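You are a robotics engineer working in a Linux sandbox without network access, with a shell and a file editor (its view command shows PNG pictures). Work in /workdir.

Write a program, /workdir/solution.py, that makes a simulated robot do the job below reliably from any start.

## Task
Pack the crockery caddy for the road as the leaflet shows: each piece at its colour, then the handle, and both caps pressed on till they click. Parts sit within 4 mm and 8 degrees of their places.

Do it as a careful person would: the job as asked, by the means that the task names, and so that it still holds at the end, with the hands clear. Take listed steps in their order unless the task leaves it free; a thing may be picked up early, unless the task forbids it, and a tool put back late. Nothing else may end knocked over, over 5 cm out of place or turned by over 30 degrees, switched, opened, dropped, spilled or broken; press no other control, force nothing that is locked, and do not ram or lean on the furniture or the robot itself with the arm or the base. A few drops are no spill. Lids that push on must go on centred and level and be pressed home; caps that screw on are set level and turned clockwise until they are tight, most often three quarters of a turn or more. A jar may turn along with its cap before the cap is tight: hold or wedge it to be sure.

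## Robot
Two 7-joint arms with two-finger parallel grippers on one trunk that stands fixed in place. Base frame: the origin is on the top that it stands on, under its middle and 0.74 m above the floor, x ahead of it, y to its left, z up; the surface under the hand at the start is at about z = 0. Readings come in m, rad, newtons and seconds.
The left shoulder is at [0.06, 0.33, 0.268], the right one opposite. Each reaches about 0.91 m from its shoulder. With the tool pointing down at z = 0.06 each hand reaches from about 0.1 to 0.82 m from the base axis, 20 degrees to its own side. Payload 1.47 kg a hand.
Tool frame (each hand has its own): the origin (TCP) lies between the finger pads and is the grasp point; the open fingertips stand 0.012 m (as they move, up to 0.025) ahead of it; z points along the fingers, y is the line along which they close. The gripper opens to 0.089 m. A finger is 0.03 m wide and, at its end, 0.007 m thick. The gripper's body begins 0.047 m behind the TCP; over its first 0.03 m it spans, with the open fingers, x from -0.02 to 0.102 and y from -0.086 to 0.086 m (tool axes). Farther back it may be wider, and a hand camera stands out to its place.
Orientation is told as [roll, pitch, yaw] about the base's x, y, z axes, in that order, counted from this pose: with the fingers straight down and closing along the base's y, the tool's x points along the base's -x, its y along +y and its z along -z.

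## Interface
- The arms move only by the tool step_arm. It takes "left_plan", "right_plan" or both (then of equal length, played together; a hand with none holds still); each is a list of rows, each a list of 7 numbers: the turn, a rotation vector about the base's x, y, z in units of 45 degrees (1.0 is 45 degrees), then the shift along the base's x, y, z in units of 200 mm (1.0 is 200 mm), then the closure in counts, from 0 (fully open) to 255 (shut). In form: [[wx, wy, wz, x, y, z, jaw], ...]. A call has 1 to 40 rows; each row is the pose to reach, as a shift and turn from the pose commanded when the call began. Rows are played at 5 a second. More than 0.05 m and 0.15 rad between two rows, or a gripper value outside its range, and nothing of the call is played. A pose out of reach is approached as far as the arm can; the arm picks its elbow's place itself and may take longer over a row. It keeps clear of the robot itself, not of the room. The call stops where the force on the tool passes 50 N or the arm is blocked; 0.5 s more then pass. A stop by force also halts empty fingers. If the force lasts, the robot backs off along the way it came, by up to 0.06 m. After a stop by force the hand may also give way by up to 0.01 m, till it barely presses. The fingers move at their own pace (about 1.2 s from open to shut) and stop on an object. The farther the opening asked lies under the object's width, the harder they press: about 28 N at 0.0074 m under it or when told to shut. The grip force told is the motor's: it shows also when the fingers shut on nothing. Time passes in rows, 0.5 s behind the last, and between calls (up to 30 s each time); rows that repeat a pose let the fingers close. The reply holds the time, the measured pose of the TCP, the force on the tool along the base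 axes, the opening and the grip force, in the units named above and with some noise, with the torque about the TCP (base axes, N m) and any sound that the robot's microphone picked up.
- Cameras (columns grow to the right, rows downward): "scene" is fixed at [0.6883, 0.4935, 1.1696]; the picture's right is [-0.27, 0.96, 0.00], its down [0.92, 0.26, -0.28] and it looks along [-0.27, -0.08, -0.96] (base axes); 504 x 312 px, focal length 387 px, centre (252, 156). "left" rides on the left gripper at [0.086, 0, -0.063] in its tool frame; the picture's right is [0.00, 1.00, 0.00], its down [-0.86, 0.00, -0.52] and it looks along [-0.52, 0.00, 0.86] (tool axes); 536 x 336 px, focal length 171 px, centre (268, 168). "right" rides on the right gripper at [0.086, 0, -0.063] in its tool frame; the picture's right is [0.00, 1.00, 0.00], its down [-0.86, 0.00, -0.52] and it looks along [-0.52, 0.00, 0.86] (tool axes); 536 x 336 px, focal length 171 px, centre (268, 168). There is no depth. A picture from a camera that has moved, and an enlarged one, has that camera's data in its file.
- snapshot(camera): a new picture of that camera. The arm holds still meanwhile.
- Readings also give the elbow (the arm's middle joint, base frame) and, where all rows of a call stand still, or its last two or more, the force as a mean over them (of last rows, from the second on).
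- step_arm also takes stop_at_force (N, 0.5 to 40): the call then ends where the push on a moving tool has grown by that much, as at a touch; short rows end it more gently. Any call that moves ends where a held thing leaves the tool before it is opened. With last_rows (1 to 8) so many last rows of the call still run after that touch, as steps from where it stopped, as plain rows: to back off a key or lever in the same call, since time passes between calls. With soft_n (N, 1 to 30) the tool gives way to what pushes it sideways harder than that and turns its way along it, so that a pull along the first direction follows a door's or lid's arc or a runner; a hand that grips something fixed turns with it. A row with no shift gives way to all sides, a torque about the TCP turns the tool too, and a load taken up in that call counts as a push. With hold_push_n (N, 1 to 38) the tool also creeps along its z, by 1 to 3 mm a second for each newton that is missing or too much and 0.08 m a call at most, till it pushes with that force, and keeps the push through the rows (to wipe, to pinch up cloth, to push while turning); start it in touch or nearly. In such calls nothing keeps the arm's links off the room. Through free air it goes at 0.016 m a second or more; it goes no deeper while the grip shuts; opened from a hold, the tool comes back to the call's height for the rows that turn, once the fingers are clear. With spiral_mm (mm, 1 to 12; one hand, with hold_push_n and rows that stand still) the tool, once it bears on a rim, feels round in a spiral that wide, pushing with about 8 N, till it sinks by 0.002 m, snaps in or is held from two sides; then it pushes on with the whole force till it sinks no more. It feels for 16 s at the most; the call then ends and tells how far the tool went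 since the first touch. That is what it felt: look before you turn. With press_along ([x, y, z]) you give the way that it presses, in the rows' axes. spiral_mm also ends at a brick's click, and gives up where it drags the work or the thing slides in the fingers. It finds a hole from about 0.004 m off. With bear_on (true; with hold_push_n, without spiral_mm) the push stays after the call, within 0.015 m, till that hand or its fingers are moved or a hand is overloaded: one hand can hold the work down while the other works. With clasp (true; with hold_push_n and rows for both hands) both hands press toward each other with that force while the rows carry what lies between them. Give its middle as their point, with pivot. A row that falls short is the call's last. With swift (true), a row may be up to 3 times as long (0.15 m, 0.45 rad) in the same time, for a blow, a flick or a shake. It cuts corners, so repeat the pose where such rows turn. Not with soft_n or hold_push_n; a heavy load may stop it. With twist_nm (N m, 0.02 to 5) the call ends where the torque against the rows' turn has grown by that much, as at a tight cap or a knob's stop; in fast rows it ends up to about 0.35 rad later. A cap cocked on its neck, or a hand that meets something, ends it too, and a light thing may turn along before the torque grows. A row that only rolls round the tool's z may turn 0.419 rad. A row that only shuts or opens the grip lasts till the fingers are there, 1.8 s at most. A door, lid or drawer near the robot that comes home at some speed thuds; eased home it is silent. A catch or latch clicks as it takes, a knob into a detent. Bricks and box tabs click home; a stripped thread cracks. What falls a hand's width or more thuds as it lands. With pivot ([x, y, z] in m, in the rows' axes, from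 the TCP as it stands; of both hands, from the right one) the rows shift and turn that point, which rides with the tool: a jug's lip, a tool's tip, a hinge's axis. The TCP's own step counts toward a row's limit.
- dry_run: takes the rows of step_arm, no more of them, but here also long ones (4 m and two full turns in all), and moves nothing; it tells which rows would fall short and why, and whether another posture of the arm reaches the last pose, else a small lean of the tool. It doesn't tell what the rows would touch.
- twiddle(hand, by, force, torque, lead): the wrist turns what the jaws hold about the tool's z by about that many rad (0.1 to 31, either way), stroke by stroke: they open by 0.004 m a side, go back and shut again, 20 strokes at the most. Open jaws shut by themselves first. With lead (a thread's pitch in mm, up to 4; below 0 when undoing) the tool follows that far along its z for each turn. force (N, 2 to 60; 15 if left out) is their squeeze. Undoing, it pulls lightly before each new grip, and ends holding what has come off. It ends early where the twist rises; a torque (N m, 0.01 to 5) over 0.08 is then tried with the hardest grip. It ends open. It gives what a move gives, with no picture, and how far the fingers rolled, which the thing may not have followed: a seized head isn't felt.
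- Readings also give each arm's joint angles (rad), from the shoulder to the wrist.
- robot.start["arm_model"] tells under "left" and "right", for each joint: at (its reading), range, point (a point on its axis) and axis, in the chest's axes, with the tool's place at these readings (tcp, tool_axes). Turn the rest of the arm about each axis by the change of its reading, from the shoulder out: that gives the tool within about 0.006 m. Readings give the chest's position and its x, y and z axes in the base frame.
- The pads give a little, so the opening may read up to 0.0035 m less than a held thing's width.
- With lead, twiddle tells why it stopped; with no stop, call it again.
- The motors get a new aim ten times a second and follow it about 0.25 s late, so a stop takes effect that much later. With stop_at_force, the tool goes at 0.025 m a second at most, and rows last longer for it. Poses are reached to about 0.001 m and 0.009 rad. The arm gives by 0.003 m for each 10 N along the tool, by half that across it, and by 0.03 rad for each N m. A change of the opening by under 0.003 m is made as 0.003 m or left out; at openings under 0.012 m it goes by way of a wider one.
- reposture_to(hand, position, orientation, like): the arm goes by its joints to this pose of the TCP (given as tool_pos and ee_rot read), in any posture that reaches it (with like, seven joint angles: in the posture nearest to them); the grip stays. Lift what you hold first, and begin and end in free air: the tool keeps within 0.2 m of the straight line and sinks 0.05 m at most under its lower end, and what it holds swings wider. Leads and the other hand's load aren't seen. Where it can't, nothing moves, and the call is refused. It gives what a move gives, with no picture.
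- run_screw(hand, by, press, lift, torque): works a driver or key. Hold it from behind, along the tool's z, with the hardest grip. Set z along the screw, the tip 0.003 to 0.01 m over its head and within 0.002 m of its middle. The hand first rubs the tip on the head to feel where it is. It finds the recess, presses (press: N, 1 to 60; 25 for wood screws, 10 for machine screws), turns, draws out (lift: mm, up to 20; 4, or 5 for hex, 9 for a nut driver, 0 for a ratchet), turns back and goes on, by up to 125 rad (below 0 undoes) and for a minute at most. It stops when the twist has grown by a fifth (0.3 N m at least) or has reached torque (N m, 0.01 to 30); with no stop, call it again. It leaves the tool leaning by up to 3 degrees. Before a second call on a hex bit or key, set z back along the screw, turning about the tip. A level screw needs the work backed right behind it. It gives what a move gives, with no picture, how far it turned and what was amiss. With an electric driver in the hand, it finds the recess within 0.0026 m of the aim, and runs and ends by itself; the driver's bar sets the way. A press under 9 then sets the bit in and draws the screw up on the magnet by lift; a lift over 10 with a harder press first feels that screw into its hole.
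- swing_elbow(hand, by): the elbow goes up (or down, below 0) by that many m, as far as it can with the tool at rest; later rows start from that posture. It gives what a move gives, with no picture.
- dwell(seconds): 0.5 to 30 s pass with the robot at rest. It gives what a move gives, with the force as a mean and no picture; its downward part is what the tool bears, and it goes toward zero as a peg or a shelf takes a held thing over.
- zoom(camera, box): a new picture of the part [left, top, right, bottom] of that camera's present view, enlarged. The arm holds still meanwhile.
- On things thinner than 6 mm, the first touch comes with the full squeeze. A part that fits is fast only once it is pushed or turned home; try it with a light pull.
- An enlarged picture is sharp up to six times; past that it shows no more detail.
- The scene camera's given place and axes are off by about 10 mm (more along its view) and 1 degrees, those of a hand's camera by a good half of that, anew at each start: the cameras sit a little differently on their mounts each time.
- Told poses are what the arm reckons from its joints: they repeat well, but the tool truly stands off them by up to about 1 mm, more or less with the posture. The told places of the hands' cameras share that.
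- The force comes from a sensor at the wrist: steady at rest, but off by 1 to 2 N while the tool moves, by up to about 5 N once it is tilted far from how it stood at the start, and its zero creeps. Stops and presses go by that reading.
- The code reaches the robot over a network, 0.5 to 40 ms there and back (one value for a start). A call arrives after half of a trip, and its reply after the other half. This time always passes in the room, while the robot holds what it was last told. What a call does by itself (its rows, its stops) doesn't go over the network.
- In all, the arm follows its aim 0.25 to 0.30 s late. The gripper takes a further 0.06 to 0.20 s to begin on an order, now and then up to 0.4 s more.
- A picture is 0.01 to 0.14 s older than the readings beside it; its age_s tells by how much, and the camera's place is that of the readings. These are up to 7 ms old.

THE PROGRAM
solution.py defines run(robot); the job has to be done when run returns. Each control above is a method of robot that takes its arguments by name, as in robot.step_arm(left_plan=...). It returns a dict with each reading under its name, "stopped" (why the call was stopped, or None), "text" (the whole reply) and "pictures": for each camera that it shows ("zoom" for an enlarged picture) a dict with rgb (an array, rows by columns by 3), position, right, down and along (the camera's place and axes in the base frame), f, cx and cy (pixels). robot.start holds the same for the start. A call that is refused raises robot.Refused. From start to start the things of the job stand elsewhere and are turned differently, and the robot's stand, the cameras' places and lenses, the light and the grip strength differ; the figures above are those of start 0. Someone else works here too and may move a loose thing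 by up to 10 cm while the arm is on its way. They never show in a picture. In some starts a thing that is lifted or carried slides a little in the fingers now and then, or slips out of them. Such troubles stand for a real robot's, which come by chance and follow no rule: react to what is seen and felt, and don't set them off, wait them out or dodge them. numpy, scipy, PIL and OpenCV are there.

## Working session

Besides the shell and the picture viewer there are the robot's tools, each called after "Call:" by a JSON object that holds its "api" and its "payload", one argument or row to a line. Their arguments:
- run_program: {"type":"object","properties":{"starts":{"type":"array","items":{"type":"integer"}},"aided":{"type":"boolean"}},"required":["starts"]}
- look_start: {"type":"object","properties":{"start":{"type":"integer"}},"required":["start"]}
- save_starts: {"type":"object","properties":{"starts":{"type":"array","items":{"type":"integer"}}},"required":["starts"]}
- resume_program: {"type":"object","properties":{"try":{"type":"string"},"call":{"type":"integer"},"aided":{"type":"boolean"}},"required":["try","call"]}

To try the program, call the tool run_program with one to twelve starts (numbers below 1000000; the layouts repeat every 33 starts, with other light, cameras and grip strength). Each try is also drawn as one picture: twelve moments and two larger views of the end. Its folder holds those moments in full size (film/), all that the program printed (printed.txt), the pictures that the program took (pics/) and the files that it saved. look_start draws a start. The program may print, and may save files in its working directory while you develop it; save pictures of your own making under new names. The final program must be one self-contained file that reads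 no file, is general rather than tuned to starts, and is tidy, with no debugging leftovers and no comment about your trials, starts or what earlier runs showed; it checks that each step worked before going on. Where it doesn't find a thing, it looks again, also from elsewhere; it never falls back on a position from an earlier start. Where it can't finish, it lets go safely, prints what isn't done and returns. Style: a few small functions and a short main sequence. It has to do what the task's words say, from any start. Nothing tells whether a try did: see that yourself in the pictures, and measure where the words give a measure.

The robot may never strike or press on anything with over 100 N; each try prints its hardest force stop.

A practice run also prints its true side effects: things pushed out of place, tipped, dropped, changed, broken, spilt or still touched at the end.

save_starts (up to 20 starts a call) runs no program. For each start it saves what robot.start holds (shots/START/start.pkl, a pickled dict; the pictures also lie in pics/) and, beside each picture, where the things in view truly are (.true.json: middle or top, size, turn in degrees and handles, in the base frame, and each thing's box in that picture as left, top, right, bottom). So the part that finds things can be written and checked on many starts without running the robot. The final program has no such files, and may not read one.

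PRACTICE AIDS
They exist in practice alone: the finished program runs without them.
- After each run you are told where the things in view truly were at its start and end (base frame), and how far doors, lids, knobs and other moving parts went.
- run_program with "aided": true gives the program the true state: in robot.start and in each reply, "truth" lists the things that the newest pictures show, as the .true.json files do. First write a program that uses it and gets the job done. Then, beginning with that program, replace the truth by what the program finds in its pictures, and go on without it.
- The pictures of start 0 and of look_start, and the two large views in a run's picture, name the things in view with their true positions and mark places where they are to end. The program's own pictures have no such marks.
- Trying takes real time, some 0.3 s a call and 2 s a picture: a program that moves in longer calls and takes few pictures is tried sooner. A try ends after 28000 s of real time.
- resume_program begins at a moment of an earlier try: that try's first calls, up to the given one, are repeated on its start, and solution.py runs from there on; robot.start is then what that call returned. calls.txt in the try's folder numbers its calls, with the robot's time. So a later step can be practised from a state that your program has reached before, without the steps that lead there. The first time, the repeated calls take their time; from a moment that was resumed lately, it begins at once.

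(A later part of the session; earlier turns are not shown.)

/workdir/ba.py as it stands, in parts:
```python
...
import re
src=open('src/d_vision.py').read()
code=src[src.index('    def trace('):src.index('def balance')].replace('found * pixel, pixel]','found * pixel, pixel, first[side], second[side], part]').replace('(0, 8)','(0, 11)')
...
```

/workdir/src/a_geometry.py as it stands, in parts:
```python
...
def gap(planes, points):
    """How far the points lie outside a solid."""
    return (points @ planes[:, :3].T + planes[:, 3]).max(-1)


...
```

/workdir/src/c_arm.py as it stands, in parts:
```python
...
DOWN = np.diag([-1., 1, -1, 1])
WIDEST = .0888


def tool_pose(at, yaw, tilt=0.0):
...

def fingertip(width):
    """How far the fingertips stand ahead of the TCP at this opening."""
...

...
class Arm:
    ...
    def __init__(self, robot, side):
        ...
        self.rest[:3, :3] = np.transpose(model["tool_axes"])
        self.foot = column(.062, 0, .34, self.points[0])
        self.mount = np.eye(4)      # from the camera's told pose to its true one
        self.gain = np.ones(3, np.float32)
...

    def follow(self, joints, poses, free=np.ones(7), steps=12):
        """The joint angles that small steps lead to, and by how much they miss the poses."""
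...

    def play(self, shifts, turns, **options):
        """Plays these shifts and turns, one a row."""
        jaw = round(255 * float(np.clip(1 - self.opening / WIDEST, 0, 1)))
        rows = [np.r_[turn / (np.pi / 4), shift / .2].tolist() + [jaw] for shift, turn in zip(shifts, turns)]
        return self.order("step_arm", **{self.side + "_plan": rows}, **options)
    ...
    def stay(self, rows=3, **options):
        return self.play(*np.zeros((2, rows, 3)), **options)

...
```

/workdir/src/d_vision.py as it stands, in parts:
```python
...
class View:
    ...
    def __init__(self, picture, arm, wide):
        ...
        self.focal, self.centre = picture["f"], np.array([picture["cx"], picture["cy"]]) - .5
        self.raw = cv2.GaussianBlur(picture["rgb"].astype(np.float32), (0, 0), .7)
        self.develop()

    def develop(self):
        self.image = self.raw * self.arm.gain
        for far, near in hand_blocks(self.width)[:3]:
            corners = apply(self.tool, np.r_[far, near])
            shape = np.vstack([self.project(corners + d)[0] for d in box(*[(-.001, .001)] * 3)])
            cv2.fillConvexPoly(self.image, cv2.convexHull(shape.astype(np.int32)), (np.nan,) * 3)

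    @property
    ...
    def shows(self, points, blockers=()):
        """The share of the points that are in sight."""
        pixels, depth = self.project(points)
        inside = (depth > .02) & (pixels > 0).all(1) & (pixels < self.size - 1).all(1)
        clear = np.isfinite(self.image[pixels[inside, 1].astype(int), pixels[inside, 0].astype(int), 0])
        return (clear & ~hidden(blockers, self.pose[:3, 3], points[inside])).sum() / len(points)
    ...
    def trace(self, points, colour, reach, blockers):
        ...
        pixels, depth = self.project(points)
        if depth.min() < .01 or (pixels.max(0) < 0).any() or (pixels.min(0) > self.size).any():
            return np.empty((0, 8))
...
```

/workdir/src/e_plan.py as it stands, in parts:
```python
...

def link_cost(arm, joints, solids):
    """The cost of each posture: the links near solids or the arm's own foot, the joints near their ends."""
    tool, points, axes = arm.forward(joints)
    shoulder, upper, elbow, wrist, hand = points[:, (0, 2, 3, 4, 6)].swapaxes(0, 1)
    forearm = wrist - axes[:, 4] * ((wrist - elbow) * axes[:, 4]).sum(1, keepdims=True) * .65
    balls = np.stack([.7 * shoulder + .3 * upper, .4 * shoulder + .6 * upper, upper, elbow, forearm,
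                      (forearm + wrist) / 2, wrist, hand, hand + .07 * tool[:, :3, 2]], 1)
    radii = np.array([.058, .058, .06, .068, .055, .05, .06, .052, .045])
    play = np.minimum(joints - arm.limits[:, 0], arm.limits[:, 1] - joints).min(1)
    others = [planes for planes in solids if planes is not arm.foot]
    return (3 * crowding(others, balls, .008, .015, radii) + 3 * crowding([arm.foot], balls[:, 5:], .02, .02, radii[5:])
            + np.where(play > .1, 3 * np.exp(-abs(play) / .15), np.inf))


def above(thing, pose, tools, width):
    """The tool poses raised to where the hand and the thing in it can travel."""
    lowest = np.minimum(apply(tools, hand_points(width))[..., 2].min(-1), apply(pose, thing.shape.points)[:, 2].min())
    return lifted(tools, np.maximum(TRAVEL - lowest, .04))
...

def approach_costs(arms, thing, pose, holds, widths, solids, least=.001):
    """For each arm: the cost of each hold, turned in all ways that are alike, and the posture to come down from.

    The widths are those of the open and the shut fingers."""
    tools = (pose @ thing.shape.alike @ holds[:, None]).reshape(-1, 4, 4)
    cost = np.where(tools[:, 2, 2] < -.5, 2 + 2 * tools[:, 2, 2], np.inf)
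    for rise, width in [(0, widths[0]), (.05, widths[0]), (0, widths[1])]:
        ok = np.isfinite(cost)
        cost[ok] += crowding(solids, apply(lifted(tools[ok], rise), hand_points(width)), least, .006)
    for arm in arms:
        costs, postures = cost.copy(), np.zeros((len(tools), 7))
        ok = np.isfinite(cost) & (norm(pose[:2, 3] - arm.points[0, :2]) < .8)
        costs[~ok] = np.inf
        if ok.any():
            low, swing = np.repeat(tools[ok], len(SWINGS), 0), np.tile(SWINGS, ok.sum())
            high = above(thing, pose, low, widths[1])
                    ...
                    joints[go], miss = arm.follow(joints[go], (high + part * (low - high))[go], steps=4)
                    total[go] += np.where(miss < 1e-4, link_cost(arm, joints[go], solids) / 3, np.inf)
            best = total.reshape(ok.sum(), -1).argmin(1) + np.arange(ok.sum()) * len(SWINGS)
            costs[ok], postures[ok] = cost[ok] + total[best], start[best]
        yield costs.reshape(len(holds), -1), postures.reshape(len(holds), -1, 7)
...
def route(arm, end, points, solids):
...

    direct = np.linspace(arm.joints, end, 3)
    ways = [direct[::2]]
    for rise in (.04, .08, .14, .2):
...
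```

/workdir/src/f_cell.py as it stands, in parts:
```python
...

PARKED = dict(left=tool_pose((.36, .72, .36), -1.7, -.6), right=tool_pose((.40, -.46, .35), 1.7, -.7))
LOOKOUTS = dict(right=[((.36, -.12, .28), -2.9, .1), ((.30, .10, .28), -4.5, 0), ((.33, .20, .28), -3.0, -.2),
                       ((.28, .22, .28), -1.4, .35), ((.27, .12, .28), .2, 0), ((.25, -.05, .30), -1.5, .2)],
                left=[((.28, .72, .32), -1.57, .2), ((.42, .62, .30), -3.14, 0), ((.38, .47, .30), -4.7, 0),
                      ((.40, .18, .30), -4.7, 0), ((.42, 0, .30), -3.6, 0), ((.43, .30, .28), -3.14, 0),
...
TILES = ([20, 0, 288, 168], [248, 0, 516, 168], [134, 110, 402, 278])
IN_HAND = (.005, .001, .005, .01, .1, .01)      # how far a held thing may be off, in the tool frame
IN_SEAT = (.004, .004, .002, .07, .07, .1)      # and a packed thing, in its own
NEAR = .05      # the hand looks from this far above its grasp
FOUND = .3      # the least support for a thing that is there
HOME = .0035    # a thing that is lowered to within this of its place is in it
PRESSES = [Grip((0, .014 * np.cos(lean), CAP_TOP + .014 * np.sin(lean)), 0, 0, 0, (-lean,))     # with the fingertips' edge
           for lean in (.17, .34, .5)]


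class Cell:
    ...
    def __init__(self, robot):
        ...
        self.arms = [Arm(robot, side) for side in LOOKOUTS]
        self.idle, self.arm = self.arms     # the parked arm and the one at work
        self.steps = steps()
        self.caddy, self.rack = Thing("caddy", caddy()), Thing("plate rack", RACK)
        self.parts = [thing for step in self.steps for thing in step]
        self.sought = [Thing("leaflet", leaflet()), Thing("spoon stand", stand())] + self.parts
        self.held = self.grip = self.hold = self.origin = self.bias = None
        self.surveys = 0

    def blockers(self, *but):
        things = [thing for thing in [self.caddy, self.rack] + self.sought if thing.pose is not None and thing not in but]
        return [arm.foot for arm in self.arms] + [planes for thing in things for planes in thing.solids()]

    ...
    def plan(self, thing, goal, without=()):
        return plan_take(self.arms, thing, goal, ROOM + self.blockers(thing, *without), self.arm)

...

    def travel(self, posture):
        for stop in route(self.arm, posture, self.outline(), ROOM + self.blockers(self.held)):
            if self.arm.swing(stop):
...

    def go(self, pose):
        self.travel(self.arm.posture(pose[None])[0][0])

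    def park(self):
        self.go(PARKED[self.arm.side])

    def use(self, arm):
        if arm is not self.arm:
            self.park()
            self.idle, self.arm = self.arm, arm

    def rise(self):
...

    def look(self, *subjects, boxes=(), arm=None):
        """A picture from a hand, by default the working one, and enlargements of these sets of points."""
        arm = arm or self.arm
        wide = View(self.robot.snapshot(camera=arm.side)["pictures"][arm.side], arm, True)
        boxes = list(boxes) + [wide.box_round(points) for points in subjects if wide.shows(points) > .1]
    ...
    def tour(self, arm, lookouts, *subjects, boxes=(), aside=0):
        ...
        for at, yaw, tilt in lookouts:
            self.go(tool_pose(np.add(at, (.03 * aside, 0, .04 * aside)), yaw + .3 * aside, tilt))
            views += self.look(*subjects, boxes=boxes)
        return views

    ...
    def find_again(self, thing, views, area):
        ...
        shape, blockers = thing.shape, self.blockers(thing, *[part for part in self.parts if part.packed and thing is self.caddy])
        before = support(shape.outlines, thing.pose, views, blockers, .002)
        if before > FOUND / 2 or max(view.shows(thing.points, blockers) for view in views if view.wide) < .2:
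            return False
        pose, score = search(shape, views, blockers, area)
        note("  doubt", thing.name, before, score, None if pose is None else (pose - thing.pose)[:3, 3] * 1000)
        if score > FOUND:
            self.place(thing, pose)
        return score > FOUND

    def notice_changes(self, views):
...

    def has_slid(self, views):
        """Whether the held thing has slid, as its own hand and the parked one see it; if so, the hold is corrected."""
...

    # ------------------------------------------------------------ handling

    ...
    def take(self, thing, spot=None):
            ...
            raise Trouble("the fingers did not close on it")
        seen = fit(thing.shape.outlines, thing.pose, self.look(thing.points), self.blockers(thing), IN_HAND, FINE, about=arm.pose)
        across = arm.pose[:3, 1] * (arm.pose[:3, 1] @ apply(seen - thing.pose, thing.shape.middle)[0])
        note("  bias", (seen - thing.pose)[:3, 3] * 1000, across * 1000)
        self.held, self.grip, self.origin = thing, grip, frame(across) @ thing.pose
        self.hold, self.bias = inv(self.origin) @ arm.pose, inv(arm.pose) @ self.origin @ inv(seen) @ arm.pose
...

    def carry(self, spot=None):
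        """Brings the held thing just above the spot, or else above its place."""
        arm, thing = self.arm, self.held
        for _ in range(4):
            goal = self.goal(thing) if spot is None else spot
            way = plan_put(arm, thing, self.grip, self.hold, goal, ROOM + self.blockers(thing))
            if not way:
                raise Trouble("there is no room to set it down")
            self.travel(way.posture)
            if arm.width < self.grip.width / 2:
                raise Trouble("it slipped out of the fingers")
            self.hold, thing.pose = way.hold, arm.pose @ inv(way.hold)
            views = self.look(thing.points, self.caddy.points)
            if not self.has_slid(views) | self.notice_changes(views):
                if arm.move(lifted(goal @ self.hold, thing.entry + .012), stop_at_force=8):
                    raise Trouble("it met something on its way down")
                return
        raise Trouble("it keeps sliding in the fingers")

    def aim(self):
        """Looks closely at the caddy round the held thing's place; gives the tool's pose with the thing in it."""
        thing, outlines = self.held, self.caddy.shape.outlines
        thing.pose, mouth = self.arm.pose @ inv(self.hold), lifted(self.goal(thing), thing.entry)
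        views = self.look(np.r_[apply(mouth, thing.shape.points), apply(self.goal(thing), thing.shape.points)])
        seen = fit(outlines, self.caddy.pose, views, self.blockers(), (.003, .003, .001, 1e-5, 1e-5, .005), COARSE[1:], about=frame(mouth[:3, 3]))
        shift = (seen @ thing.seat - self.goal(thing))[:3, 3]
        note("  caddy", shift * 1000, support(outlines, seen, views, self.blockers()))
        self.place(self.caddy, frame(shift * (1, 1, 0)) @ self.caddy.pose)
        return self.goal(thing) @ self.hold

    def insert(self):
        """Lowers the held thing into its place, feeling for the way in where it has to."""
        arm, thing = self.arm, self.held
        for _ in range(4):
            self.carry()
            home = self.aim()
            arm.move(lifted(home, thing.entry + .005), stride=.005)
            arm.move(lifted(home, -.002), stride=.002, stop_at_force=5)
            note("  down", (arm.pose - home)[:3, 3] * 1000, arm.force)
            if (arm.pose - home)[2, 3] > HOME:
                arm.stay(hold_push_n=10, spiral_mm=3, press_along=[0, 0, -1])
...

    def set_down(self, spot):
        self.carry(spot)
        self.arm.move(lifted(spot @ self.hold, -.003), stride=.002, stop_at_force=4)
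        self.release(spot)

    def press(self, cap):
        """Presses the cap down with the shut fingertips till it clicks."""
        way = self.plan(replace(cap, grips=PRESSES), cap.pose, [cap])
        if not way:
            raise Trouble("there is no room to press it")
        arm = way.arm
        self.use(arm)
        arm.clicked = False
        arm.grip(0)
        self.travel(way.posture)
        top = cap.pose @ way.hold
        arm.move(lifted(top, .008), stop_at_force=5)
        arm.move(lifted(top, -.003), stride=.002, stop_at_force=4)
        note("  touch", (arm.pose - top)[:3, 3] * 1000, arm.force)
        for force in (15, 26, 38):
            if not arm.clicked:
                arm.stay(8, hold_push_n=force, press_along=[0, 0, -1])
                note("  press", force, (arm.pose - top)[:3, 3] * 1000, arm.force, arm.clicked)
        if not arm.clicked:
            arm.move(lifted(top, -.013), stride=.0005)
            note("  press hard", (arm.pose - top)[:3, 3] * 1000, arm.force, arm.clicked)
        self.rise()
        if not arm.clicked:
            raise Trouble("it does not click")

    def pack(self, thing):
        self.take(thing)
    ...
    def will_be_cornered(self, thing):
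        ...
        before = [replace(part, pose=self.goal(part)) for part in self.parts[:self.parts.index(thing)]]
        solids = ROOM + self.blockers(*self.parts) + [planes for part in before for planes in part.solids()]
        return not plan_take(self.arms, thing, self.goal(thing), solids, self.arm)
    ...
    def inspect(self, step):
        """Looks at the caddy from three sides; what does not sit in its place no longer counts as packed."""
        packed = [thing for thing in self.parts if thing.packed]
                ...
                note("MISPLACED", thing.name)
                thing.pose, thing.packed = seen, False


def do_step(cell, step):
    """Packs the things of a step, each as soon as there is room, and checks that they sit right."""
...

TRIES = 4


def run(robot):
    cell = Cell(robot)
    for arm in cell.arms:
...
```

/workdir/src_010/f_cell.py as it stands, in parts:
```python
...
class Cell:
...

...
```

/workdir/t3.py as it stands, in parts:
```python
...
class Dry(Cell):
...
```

View /workdir/v/a.png

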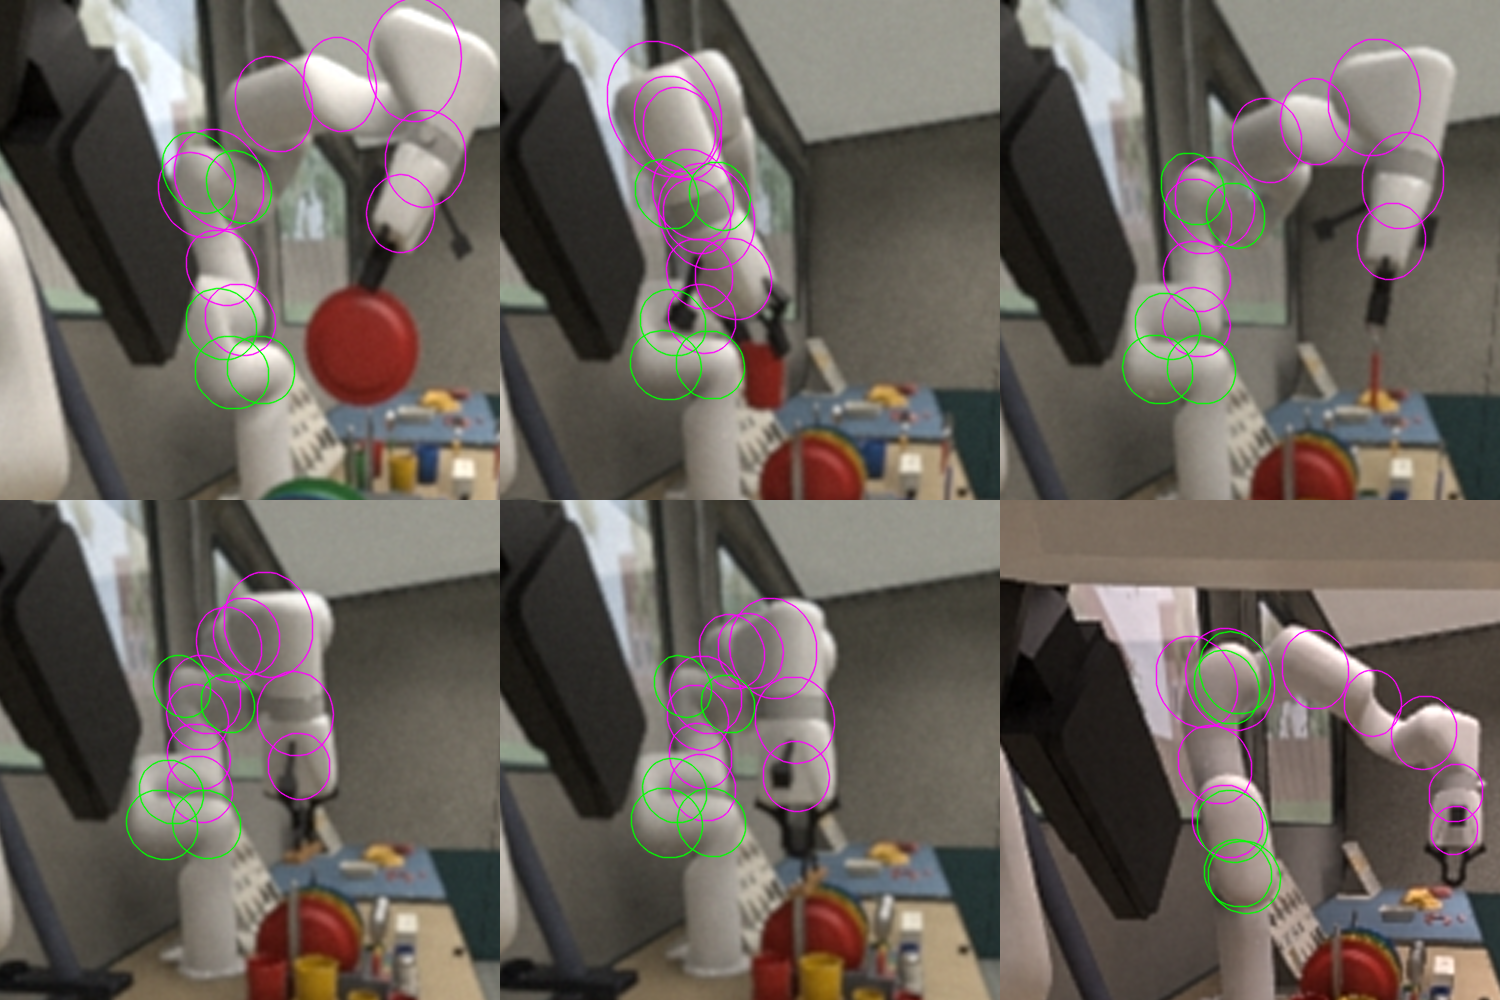

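```bash
cd /workdir && cp -r src src_011 && python - <<'E'
def sub(f,*pairs):
    s=open('src/'+f).read()
    for a,b in pairs:
        assert s.count(a)==1,(f,a,s.count(a))
        s=s.replace(a,b)
    open('src/'+f,'w').write(s)
def between(f,a,b,new):
    s=open('src/'+f).read(); i=s.index(a); j=s.index(b,i) if b else len(s)
    open('src/'+f,'w').write(s[:i]+new+s[j:])

sub('c_arm.py',
("WIDEST = .0888\n","WIDEST = .0888\nLINK_RADII = np.array([.056, .058, .052, .052, .058, .056, .052, .052, .055, .05, .058, .055, .052, .045])\n"),
("    def follow(self, joints, poses,",'''    def links(self, joints):
        """For each row of joint angles: the middles of balls that cover the links, from the shoulder out."""
        tool, points, axes = self.forward(joints)
        shoulder, upper, elbow, wrist, hand = points[:, (0, 2, 3, 4, 6)].swapaxes(0, 1)
        forearm = wrist - .65 * axes[:, 4] * ((wrist - elbow) * axes[:, 4]).sum(1, keepdims=True)
        reach, along = upper - shoulder, tool[:, :3, 2]
        return np.stack([shoulder - .065 * axes[:, 1], shoulder + .33 * reach - .055 * axes[:, 1], shoulder + .35 * reach,
                         shoulder + .65 * reach, upper, elbow, elbow + .055 * axes[:, 3], (elbow + forearm) / 2 + .045 * axes[:, 3],
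                         forearm, (forearm + wrist) / 2, wrist, hand - .085 * along, hand, hand + .07 * along], 1)

    def follow(self, joints, poses,'''),
("self.foot = column(.062, 0, .34, self.points[0])","self.foot = column(.062, 0, .34, self.points[0])\n        self.parked = self.posture(PARKED[side][None])[0][0]"),
("def fingertip(width):",'''PARKED = dict(left=tool_pose((.36, .72, .36), -1.7, -.6), right=tool_pose((.40, -.46, .35), 1.7, -.7))


def fingertip(width):'''),
('''    def play(self, shifts, turns, **options):
        """Plays these shifts and turns, one a row."""
        jaw = round(255 * float(np.clip(1 - self.opening / WIDEST, 0, 1)))
''','''    def play(self, shifts, turns=0, **options):
        """Plays these shifts and turns, one a row."""
        jaw = round(255 * float(np.clip(1 - self.opening / WIDEST, 0, 1)))
        shifts, turns = np.broadcast_arrays(shifts, turns)
'''),
("return self.play(*np.zeros((2, rows, 3)), **options)","return self.play(np.zeros((rows, 3)), **options)"),
)

sub('d_vision.py',
('''        self.raw = cv2.GaussianBlur(picture["rgb"].astype(np.float32), (0, 0), .7)
        self.develop()

    def develop(self):
        self.image = self.raw * self.arm.gain
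        for far, near in hand_blocks(self.width)[:3]:
            corners = apply(self.tool, np.r_[far, near])
            shape = np.vstack([self.project(corners + d)[0] for d in box(*[(-.001, .001)] * 3)])
            cv2.fillConvexPoly(self.image, cv2.convexHull(shape.astype(np.int32)), (np.nan,) * 3)
''','''        self.raw = picture["rgb"]
        self.develop()

    def develop(self):
        self.image = cv2.GaussianBlur(self.raw.astype(np.float32), (0, 0), .7) * self.arm.gain
        for far, near in hand_blocks(self.width)[:3]:
            self.blank(apply(self.tool, np.r_[far, near]), .001)

    def blank(self, points, margin):
        """Blanks out the convex body round these points."""
        pixels = np.vstack([self.project(points + shift)[0] for shift in box(*[(-margin, margin)] * 3)])
        cv2.fillConvexPoly(self.image, cv2.convexHull(pixels.astype(np.int32)), (np.nan,) * 3)
'''),
('''        pixels, depth = self.project(points)
        inside = (depth > .02) & (pixels > 0).all(1) & (pixels < self.size - 1).all(1)
''','''        pixels, depth = self.project(points)
        inside = (depth.min() > .01) & (pixels > 0).all(1) & (pixels < self.size - 1).all(1)
'''))
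sub('d_vision.py',("if depth.min() < .01 or (pixels.max(0)","if depth.min() < .01 or (pixels.max(0)"),
("inside = (depth.min() > .01) & ","inside = (depth > .02) & "))

between('e_plan.py','def link_cost(','def above(','''def link_cost(arm, joints, solids):
    """The cost of each posture: the links near solids or the arm's own foot, the joints near their ends."""
    balls, others = arm.links(joints), [planes for planes in solids if planes is not arm.foot]
    play = np.minimum(joints - arm.limits[:, 0], arm.limits[:, 1] - joints).min(1)
    return 3 * (crowding(others, balls, .008, .015, LINK_RADII) + crowding([arm.foot], balls[:, 9:], .02, .02, LINK_RADII[9:])
                + np.where(play > .1, np.exp(-abs(play) / .15), np.inf))


@cache
def surroundings(arm):
    """What is always in the arm's way: the room, and the other arm where it is parked."""
    balls = arm.other.links(arm.other.parked[None])[0]
    bodies = [lathe((.7 * r, -.7 * r), (r, 0), (.7 * r, .7 * r), (0, r), (0, -r), n=8) + at for at, r in zip(balls, LINK_RADII + .02)]
    return ROOM + [solid(np.vstack(bodies[a:b])) for a, b in [(0, 3), (2, 6), (5, 11), (10, 14)]]


''')
sub('e_plan.py',
('''    cost = np.where(tools[:, 2, 2] < -.5, 2 + 2 * tools[:, 2, 2], np.inf)
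    for rise, width in [(0, widths[0]), (.05, widths[0]), (0, widths[1])]:
        ok = np.isfinite(cost)
        cost[ok] += crowding(solids, apply(lifted(tools[ok], rise), hand_points(width)), least, .006)
    for arm in arms:
        costs, postures = cost.copy(), np.zeros((len(tools), 7))
        ok = np.isfinite(cost) & (norm(pose[:2, 3] - arm.points[0, :2]) < .8)
        costs[~ok] = np.inf
        if ok.any():
''','''    cost = hand_cost(tools, widths, solids, least) + np.where(tools[:, 2, 2] < -.5, 2 + 2 * tools[:, 2, 2], np.inf)
    for arm in arms:
        costs, postures = np.full(len(tools), np.inf), np.zeros((len(tools), 7))
        ok = np.isfinite(cost) & (norm(pose[:2, 3] - arm.points[0, :2]) < .8)
        costs[ok] = cost[ok] + hand_cost(tools[ok], widths, surroundings(arm), least)
        ok = np.isfinite(costs)
        if ok.any():
'''),
("link_cost(arm, joints[go], solids) / 3","link_cost(arm, joints[go], solids + surroundings(arm)) / 3"),
("costs[ok], postures[ok] = cost[ok] + total[best], start[best]","costs[ok], postures[ok] = costs[ok] + total[best], start[best]"),
("def approach_costs(",'''def hand_cost(tools, widths, solids, least):
    """The cost of each tool pose for the hand coming down open, and shut. The widths are those two openings."""
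    cost = np.zeros(len(tools))
    for rise, width in [(0, widths[0]), (.05, widths[0]), (0, widths[1])]:
        ok = np.isfinite(cost)
        cost[ok] += crowding(solids, apply(lifted(tools[ok], rise), hand_points(width)), least, .006)
    return cost


def approach_costs('''),
('''turned in all ways that are alike, and the posture to come down from.

    The widths are those of the open and the shut fingers."""''','''turned in all ways that are alike, and the posture to come down from."""'''),
("    direct = np.linspace(arm.joints, end, 3)\n","    solids, direct = solids + surroundings(arm), np.linspace(arm.joints, end, 3)\n"),
)
sub('a_geometry.py',('''    return (points @ planes[:, :3].T + planes[:, 3]).max(-1)
''','''    result = np.full(points.shape[:-1], -np.inf)
    for some in np.array_split(planes, 1 + result.size * len(planes) // 500000):
        result = np.maximum(result, (points @ some[:, :3].T + some[:, 3]).max(-1, initial=-np.inf))
    return result
'''))

sub('f_cell.py',
("PARKED = dict(left=tool_pose((.36, .72, .36), -1.7, -.6), right=tool_pose((.40, -.46, .35), 1.7, -.7))\n",""),
('''IN_HAND = (.005, .001, .005, .01, .1, .01)      # how far a held thing may be off, in the tool frame
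IN_SEAT = (.004, .004, .002, .07, .07, .1)      # and a packed thing, in its own
''','''SLID = (.002, .002, .006, 1e-5, 1e-5, 1e-5)     # how far a held thing may be off, in the tool frame
TILTED = (.003, .0015, .006, .05, .08, .01)
IN_SEAT = (.004, .004, .002, .07, .07, .1)      # and a packed thing, in its own
'''),
('''HOME = .0035    # a thing that is lowered to within this of its place is in it
PRESSES = [Grip((0, .014 * np.cos(lean), CAP_TOP + .014 * np.sin(lean)), 0, 0, 0, (-lean,))     # with the fingertips' edge
           for lean in (.17, .34, .5)]
''','''TRIES = 4
TAPS = lathe((.0009, 0), n=6), lathe((.0018, 0), n=12), lathe((.0027, 0), n=18)     # where to feel for a hole
PRESSES = [Grip((0, np.copysign(.014, lean) * np.cos(lean), CAP_TOP + .014 * np.sin(abs(lean))), 0, 0, 0, (-lean,))
           for lean in (.17, -.17, .34, -.34, .5, -.5)]     # with the edge of the shut fingertips
'''),
("        self.idle, self.arm = self.arms     # the parked arm and the one at work\n","        self.arms[0].other, self.arms[1].other = self.arms[::-1]\n        self.arm = self.arms[1]     # the one at work; the other is parked\n"),
("ROOM + self.blockers(thing, *without), self.arm)","self.blockers(thing, *without), self.arm)"),
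("self.outline(), ROOM + self.blockers(self.held))","self.outline(), self.blockers(self.held))"),
('''    def go(self, pose):
        self.travel(self.arm.posture(pose[None])[0][0])

    def park(self):
        self.go(PARKED[self.arm.side])

    def use(self, arm):
        if arm is not self.arm:
            self.park()
            self.idle, self.arm = self.arm, arm
''','''    def use(self, arm):
        if arm is not self.arm:
            self.travel(self.arm.parked)
            self.arm = arm
'''),
('''    def look(self, *subjects, boxes=(), arm=None):
        """A picture from a hand, by default the working one, and enlargements of these sets of points."""
        arm = arm or self.arm
''','''    def look(self, *subjects, boxes=()):
        """A picture from the working hand, and enlargements of these boxes and sets of points."""
        arm = self.arm
'''),
('''            self.go(tool_pose(np.add(at, (.03 * aside, 0, .04 * aside)), yaw + .3 * aside, tilt))
            views += self.look(*subjects, boxes=boxes)
''','''            pose = tool_pose(np.add(at, (.03 * aside, 0, .04 * aside)), yaw + .3 * aside, tilt)
            try:
                self.travel(arm.posture(pose[None])[0][0])
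            except Trouble as trouble:
                print("a lookout is out of reach:", trouble)
            views += self.look(*subjects, boxes=boxes)
'''),
('''        before = support(shape.outlines, thing.pose, views, blockers, .002)
        if before > FOUND / 2 or max(view.shows(thing.points, blockers) for view in views if view.wide) < .2:
            return False
''','''        spots = edges(shape.outlines, thing.pose, views, .002, blockers)
        before = support(shape.outlines, thing.pose, views, blockers, .002)
        if before > FOUND / 2 or len(spots) < 12 or max(view.shows(thing.points, blockers) for view in views if view.wide) < .2:
            return False
'''),
('''note("  doubt", thing.name, before, score, None if pose is None else (pose - thing.pose)[:3, 3] * 1000)
        if score > FOUND:
            self.place(thing, pose)
        return score > FOUND
''','''note("  doubt", thing.name, before, len(spots), score, None if pose is None else (pose - thing.pose)[:3, 3] * 1000)
        if score > FOUND + before:
            self.place(thing, pose)
        return score > FOUND + before
'''))
between('f_cell.py','    def has_slid(','    # ------------------------------------------------------------ handling','''    def has_slid(self, *places):
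        """Corrects the hold where the pictures from all these places agree on that; tells if it changed much."""
        arm, shape = self.arm, self.held.shape
        places = [[view.corrected(arm.pose @ self.bias @ inv(view.tool)) for view in views] for views in places]
        fingers = [solid(apply(arm.pose, np.r_[block])) for block in hand_blocks(arm.width)[:3]]

        def scores(pose):
            return np.array([support(shape.outlines, pose, views, fingers) for views in places])

        pose = before = arm.pose @ inv(self.hold)
        for slack, turns in [(SLID, [0]), (TILTED, [0, -.1, .1])]:
            starts = [lifted(arm.pose @ spin("y", turn) @ inv(self.hold), -drop) for drop in (0, .006) for turn in turns]
            fits = [fit(shape.outlines, start, sum(places, []), fingers, slack, FINE, about=arm.pose) for start in starts]
            seen = max(fits, key=lambda seen: scores(seen).min())
            note("  hold", apply(seen - before, np.zeros((1, 3)))[0] * 1000, np.degrees(norm(offset(seen, before)[1])), scores(pose), scores(seen), "TAKEN" * int((scores(seen) > scores(pose) + .12).all()))
            if (scores(seen) > scores(pose) + .12).all():
                pose = seen
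        self.hold = inv(pose) @ arm.pose
        return norm(offset(before, pose)[1]) > .05

''')
sub('f_cell.py',
('''        seen = fit(thing.shape.outlines, thing.pose, self.look(thing.points), self.blockers(thing), IN_HAND, FINE, about=arm.pose)
        across = arm.pose[:3, 1] * (arm.pose[:3, 1] @ apply(seen - thing.pose, thing.shape.middle)[0])
        note("  bias", (seen - thing.pose)[:3, 3] * 1000, across * 1000)
''','''        views, outlines = self.look(thing.points), thing.shape.outlines
        seen = fit(outlines, thing.pose, views, self.blockers(thing), SLID, FINE, about=arm.pose)
        across = arm.pose[:3, 1] * (arm.pose[:3, 1] @ (seen - thing.pose)[:3, 3])
        note("  bias", (seen - thing.pose)[:3, 3] * 1000, across * 1000, support(outlines, seen, views, self.blockers(thing)))
        if support(outlines, seen, views, self.blockers(thing)) < FOUND / 2:
            raise Trouble("it is not between the fingers as it should be")
'''))
between('f_cell.py','    def carry(','    def release(','''    def carry(self, spot=None):
        """Brings the held thing just above the spot, or else above its place, and gives the pictures from there."""
        arm, thing = self.arm, self.held
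        for _ in range(TRIES):
            goal = self.goal(thing) if spot is None else spot
            way = plan_put(arm, thing, self.grip, self.hold, goal, self.blockers(thing))
            if not way:
                raise Trouble("there is no room to set it down")
            self.travel(way.posture)
            self.hold, thing.pose = way.hold, arm.pose @ inv(way.hold)
            high = self.look(thing.points, self.caddy.points)
            if self.notice_changes(high):
                continue
            stopped = arm.move(lifted(goal @ self.hold, thing.entry + .016), stop_at_force=6)
            if not self.is_holding():
                raise Trouble("it slipped out of the fingers")
            thing.pose = arm.pose @ inv(self.hold)
            low = self.look(np.r_[thing.points, apply(goal, thing.shape.points)])
            if not self.has_slid(high[:2], low) and not stopped:
                return low
            self.rise()
        raise Trouble("it does not get near its place")

    def aim(self, views):
        """Corrects the caddy's pose by close pictures of the held thing's place; gives the tool's pose with it in there."""
        thing, outlines = self.held, self.caddy.shape.outlines
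        thing.pose, mouth = self.arm.pose @ inv(self.hold), lifted(self.goal(thing), thing.entry)
        for view in views:
            for points, _ in thing.shape.outlines:
                view.blank(apply(thing.pose, points), .002)
        seen = fit(outlines, self.caddy.pose, views, self.blockers(), (.002, .002, .001, 1e-5, 1e-5, .005), FINE, about=frame(mouth[:3, 3]))
        shift = (seen @ thing.seat - self.goal(thing))[:3, 3]
        note("  caddy", shift * 1000, support(outlines, seen, views, self.blockers()))
        self.place(self.caddy, frame(shift * (1, 1, 0)) @ self.caddy.pose)
        return self.goal(thing) @ self.hold

    def sinks_in(self, home):
        """Lowers the held thing till it bears; tells whether it went into its place."""
        arm = self.arm
        arm.move(frame(np.r_[(arm.pose - home)[:2, 3], -.002]) @ home, stride=.002, stop_at_force=4)
        note("  down", (arm.pose - home)[:3, 3] * 1000, arm.force)
        return self.is_holding() and (arm.pose - home)[2, 3] < min(.6 * self.held.entry, .012)

    def feel_for_hole(self):
        """Taps lightly round where the held thing bears, until it meets nothing."""
        arm, up = self.arm, np.array([0, 0, .0015])
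        arm.play([up] * 3)
        free, taps = arm.force[2], np.vstack(TAPS)
        for shift in np.diff(taps, axis=0, prepend=0):
            arm.play([shift] * 2 + [shift - 2 * up] * 3)
            note("  tap", shift * 1000, arm.pose[:3, 3] * 1000, arm.force)
            if arm.force[2] < free + 1.5:
                return
            arm.play([2 * up] * 2)

    def insert(self):
        """Lowers the held thing into its place, feeling for the way in where it has to."""
        arm, thing = self.arm, self.held
        for _ in range(TRIES):
            home = self.aim(self.carry())
            arm.move(lifted(home, (arm.pose - home)[2, 3]))
            if self.sinks_in(home):
                return
            if thing in self.steps[-1]:
                arm.stay(hold_push_n=10, spiral_mm=3, press_along=[0, 0, -1])
                note("  spiral", (arm.pose - home)[:3, 3] * 1000, arm.force, arm.width * 1000)
            else:
                self.feel_for_hole()
            if self.sinks_in(home):
                return
            self.rise()
        raise Trouble("it does not go into its place")

''')
between('f_cell.py','    def set_down(','    def pack(','''    def set_down(self, spot):
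        self.carry(spot)
        home = spot @ self.hold
        self.arm.move(lifted(home, (self.arm.pose - home)[2, 3]))
        if not self.sinks_in(home):
            raise Trouble("something is in the way of setting it down")
        self.release(spot)

    def press(self, cap):
        """Presses the cap down with the shut fingertips, harder and harder, till it clicks."""
        way = self.plan(replace(cap, grips=PRESSES), cap.pose, [cap])
        if not way:
            raise Trouble("there is no room to press it")
        note("press", way.cost, way.arm.side, np.degrees(np.arcsin((cap.pose @ way.hold)[2, 0])))
        arm = way.arm
        self.use(arm)
        arm.clicked = False
        arm.grip(0)
        self.travel(way.posture)
        arm.move(lifted(cap.pose @ way.hold, .008), stop_at_force=5)
        free = arm.force
        for _ in range(20):
            push = arm.force - free
            if arm.clicked or arm.play([np.r_[GIVE * push[:2], -.0015]] * 3):
                break
            note("  push", (arm.pose - cap.pose @ way.hold)[:3, 3] * 1000, arm.force - free, arm.clicked)
        self.rise()
        if not arm.clicked:
            raise Trouble("it does not click")

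''')
sub('f_cell.py',
("TRIES = 4\nTAPS","GIVE = .00015   # how far the arm gives sideways for each newton\nTRIES = 4\nTAPS"),
("    def travel(self, posture):",'''    def is_holding(self):
        return self.held is not None and self.arm.width > self.grip.width / 2

    def travel(self, posture):'''),
("solids = ROOM + self.blockers(*self.parts)","solids = self.blockers(*self.parts)"),
('''        arm = self.arm
        if self.held and arm.width > self.grip.width / 2:
            self.rise()
            self.set_down(self.origin)
        elif self.held:
            self.release(self.origin)
        else:
            arm.grip(min(round(arm.width + .01, 3), WIDEST))
            self.rise()
''','''        arm = self.arm
        arm.stay()
        if self.is_holding():
            self.rise()
            return self.set_down(self.origin)
        if self.held:
            self.held.pose, self.held = self.origin, None
        elif arm.width > .001:
            arm.grip(min(round(arm.width + .01, 3), WIDEST))
        self.rise()
'''))
between('f_cell.py','def do_step(',None,'''def pack_next(cell, left):
    """Packs the first of these things that there is room for; else finds the first one or makes room for it."""
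    thing = next((thing for thing in left if thing.pose is not None and cell.plan(thing, cell.goal(thing))), left[0])
    try:
        if thing.pose is None:
            thing.troubles += 1
            cell.survey()
        elif cell.plan(thing, cell.goal(thing)):
            cell.pack(thing)
        else:
            cell.make_room(thing)
    except Trouble as trouble:
        note("TROUBLE", thing.name, trouble)
        print(f"{thing.name}: {trouble}")
        thing.troubles += 1
        cell.recover()


def do_step(cell, step):
    """Packs the things of a step and checks that they sit right."""
    for _ in range(3 * len(step) + TRIES):
        left = [thing for thing in step if not thing.packed]
        if any(thing.troubles > TRIES for thing in left):
            break
        pack_next(cell, left)
        if all(thing.packed for thing in step) and cell.inspect(step):
            return
    raise Trouble("a step could not be finished")


def run(robot):
    cell = Cell(robot)
    for arm in cell.arms:
        arm.move(lifted(arm.pose, max(0, .37 - arm.pose[2, 3])))
    try:
        cell.survey()
        for thing in cell.parts[4:]:
            if thing.pose is not None and cell.will_be_cornered(thing):
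                try:
                    cell.set_aside(thing)
                except Trouble as trouble:
                    note("TROUBLE", thing.name, trouble)
                    cell.recover()
        for step in cell.steps:
            do_step(cell, step)
        cell.travel(cell.arm.parked)
    except Trouble as trouble:
        print(trouble)
    print("not done:", [thing.name for thing in cell.parts if not thing.packed])
''')
sub('f_cell.py',
('''what does not sit in its place no longer counts as packed."""''','''tells whether the step's things sit right, and unpacks those that don't."""'''),
('''                thing.pose, thing.packed = seen, False
''','''                thing.pose, thing.packed = seen, thing not in step
        return all(thing.packed for thing in step)
'''))
E
./build.sh; cat t3.py; cat worlds.py | head -30
```

```text
1297 solution.py
from worlds import *
def ty(T): return round(np.degrees(np.arctan2(-T[0,1],T[1,1]))), round(np.degrees(np.arcsin(T[2,0])))
class Dry(Cell):
    """plans and routes only"""
    def setq(s,q): s.arm.joints=q; s.arm.pose=s.arm.forward(q[None])[0][0]
    def travel(s,posture):
        s.calls+=len(route(s.arm,posture,s.outline(),ROOM+s.blockers(s.held))); s.setq(posture)
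    def take(s,thing,spot=None):
        way=s.plan(thing,s.goal(thing) if spot is None else spot); s.use(way.arm); s.travel(way.posture); s.arm.opening=way.grip.opening
        if way.cost>8 or way.arm.side=='right' or way.grip is not thing.grips[0]: s.out.append('%s %.1f%s%s'%(thing.name,way.cost,way.arm.side[0],'' if way.grip is thing.grips[0] else ' stem%s'%(ty(thing.pose@way.hold),)))
        s.held,s.grip,s.hold,s.origin=thing,way.grip,way.hold,thing.pose
    def carry(s,spot=None):
        way=plan_put(s.arm,s.held,s.grip,s.hold,s.goal(s.held) if spot is None else spot,ROOM+s.blockers(s.held)); s.travel(way.posture)
    def insert(s): s.carry()
    def set_down(s,spot): s.carry(spot); s.release(spot)
    def release(s,pose): s.held.pose,s.held=pose,None; s.arm.opening=s.grip.loose
    def press(s,cap):
        way=s.plan(replace(cap,grips=PRESSES),cap.pose,[cap])
        if not way: raise Trouble('press')
        s.use(way.arm); s.out.append('press %.1f%s'%(way.cost,way.arm.side[0])); s.arm.opening=0; s.travel(way.posture)
    def inspect(s,step):
        s.use(s.arms[1])
        for l in CHECKS: s.go(tool_pose(*l))
    def recover(s): s.held=None
def trial(W,name):
    c=Dry(types.SimpleNamespace(start=pickle.load(open('shots/0/start.pkl','rb')))); c.out=[]; c.calls=0
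    for t in [c.caddy,c.rack]+c.sought: t.pose=W[t.name]
    for a,l in zip(c.arms,(LOOKOUTS['right'][-1],LOOKOUTS['left'][-1])): a.joints=a.posture(tool_pose(*l)[None])[0][0]
    c.use(c.arms[0]); c.use(c.arms[1])
    for t in c.parts[4:]:
        if c.will_be_cornered(t):
            try: c.set_aside(t)
            except Trouble as e: print('early',t.name,e)
    for g in c.steps: do_step(c,g)
    c.park(); print(name,c.calls,'; '.join(c.out),'NOT DONE' if not all(t.packed for t in c.parts) else '',flush=True)
if __name__=='__main__':
  for s in map(int,sys.argv[1:]): trial(world(s),s)
from lab import *
def world(s):
    f=f'v/cal_010_start{s}.pkl'
    if os.path.exists(f): return pickle.load(open(f,'rb'))[1]
    W=pickle.load(open(f'v/world{s}.pkl','rb')); T=truth(s)
    W['spoon stand']=W['stand']
    for n in W:
        if n.endswith(' spoon'): W[n]=frame(W[n][:3,3],(0,0,np.radians(T[n]['yaw'])))
    c=np.mean([W[k+' plate'][:3,3] for k in COLOURS],0); W['plate rack']=frame((c[0],c[1],0),(0,0,np.radians(yaw(W['red plate']))))
    return W
def cell_for(W,s=0):
    c=Cell(types.SimpleNamespace(start=pickle.load(open(f'shots/{s}/start.pkl','rb'))))
    for t in [c.caddy,c.rack]+c.sought: t.pose=W[t.name]
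    return c
def plot(c,title=''):
    I=np.full((620,760,3),235,np.uint8); P=lambda p:np.c_[(p[:,1]+.32)*600,(p[:,0]+.2)*750].astype(np.int32)
    P=lambda p:np.c_[(p[:,1]+.3)*620,(p[:,0]+.12)*620].astype(np.int32)
    col=dict(red=(0,0,220),yellow=(0,190,230),green=(0,160,0),blue=(220,80,0))
    for t in [c.caddy]+c.sought:
        for X,_ in t.shape.outlines: cv2.polylines(I,[cv2.convexHull(P(apply(t.pose,X)))],True,col.get(t.name.split()[0],(60,60,60)),1)
    cv2.circle(I,tuple(P(np.array([[.06,.33]]))[0].tolist()),38,(0,0,0)); cv2.putText(I,title,(3,16),0,.6,(0,0,0))
    return I[:460]
if __name__=='__main__':
    mont([plot(cell_for(world(s)),str(s)) for s in (0,1,2,3,4,5,6,7,9,10,11)],'v/a.png',3,.8)
```

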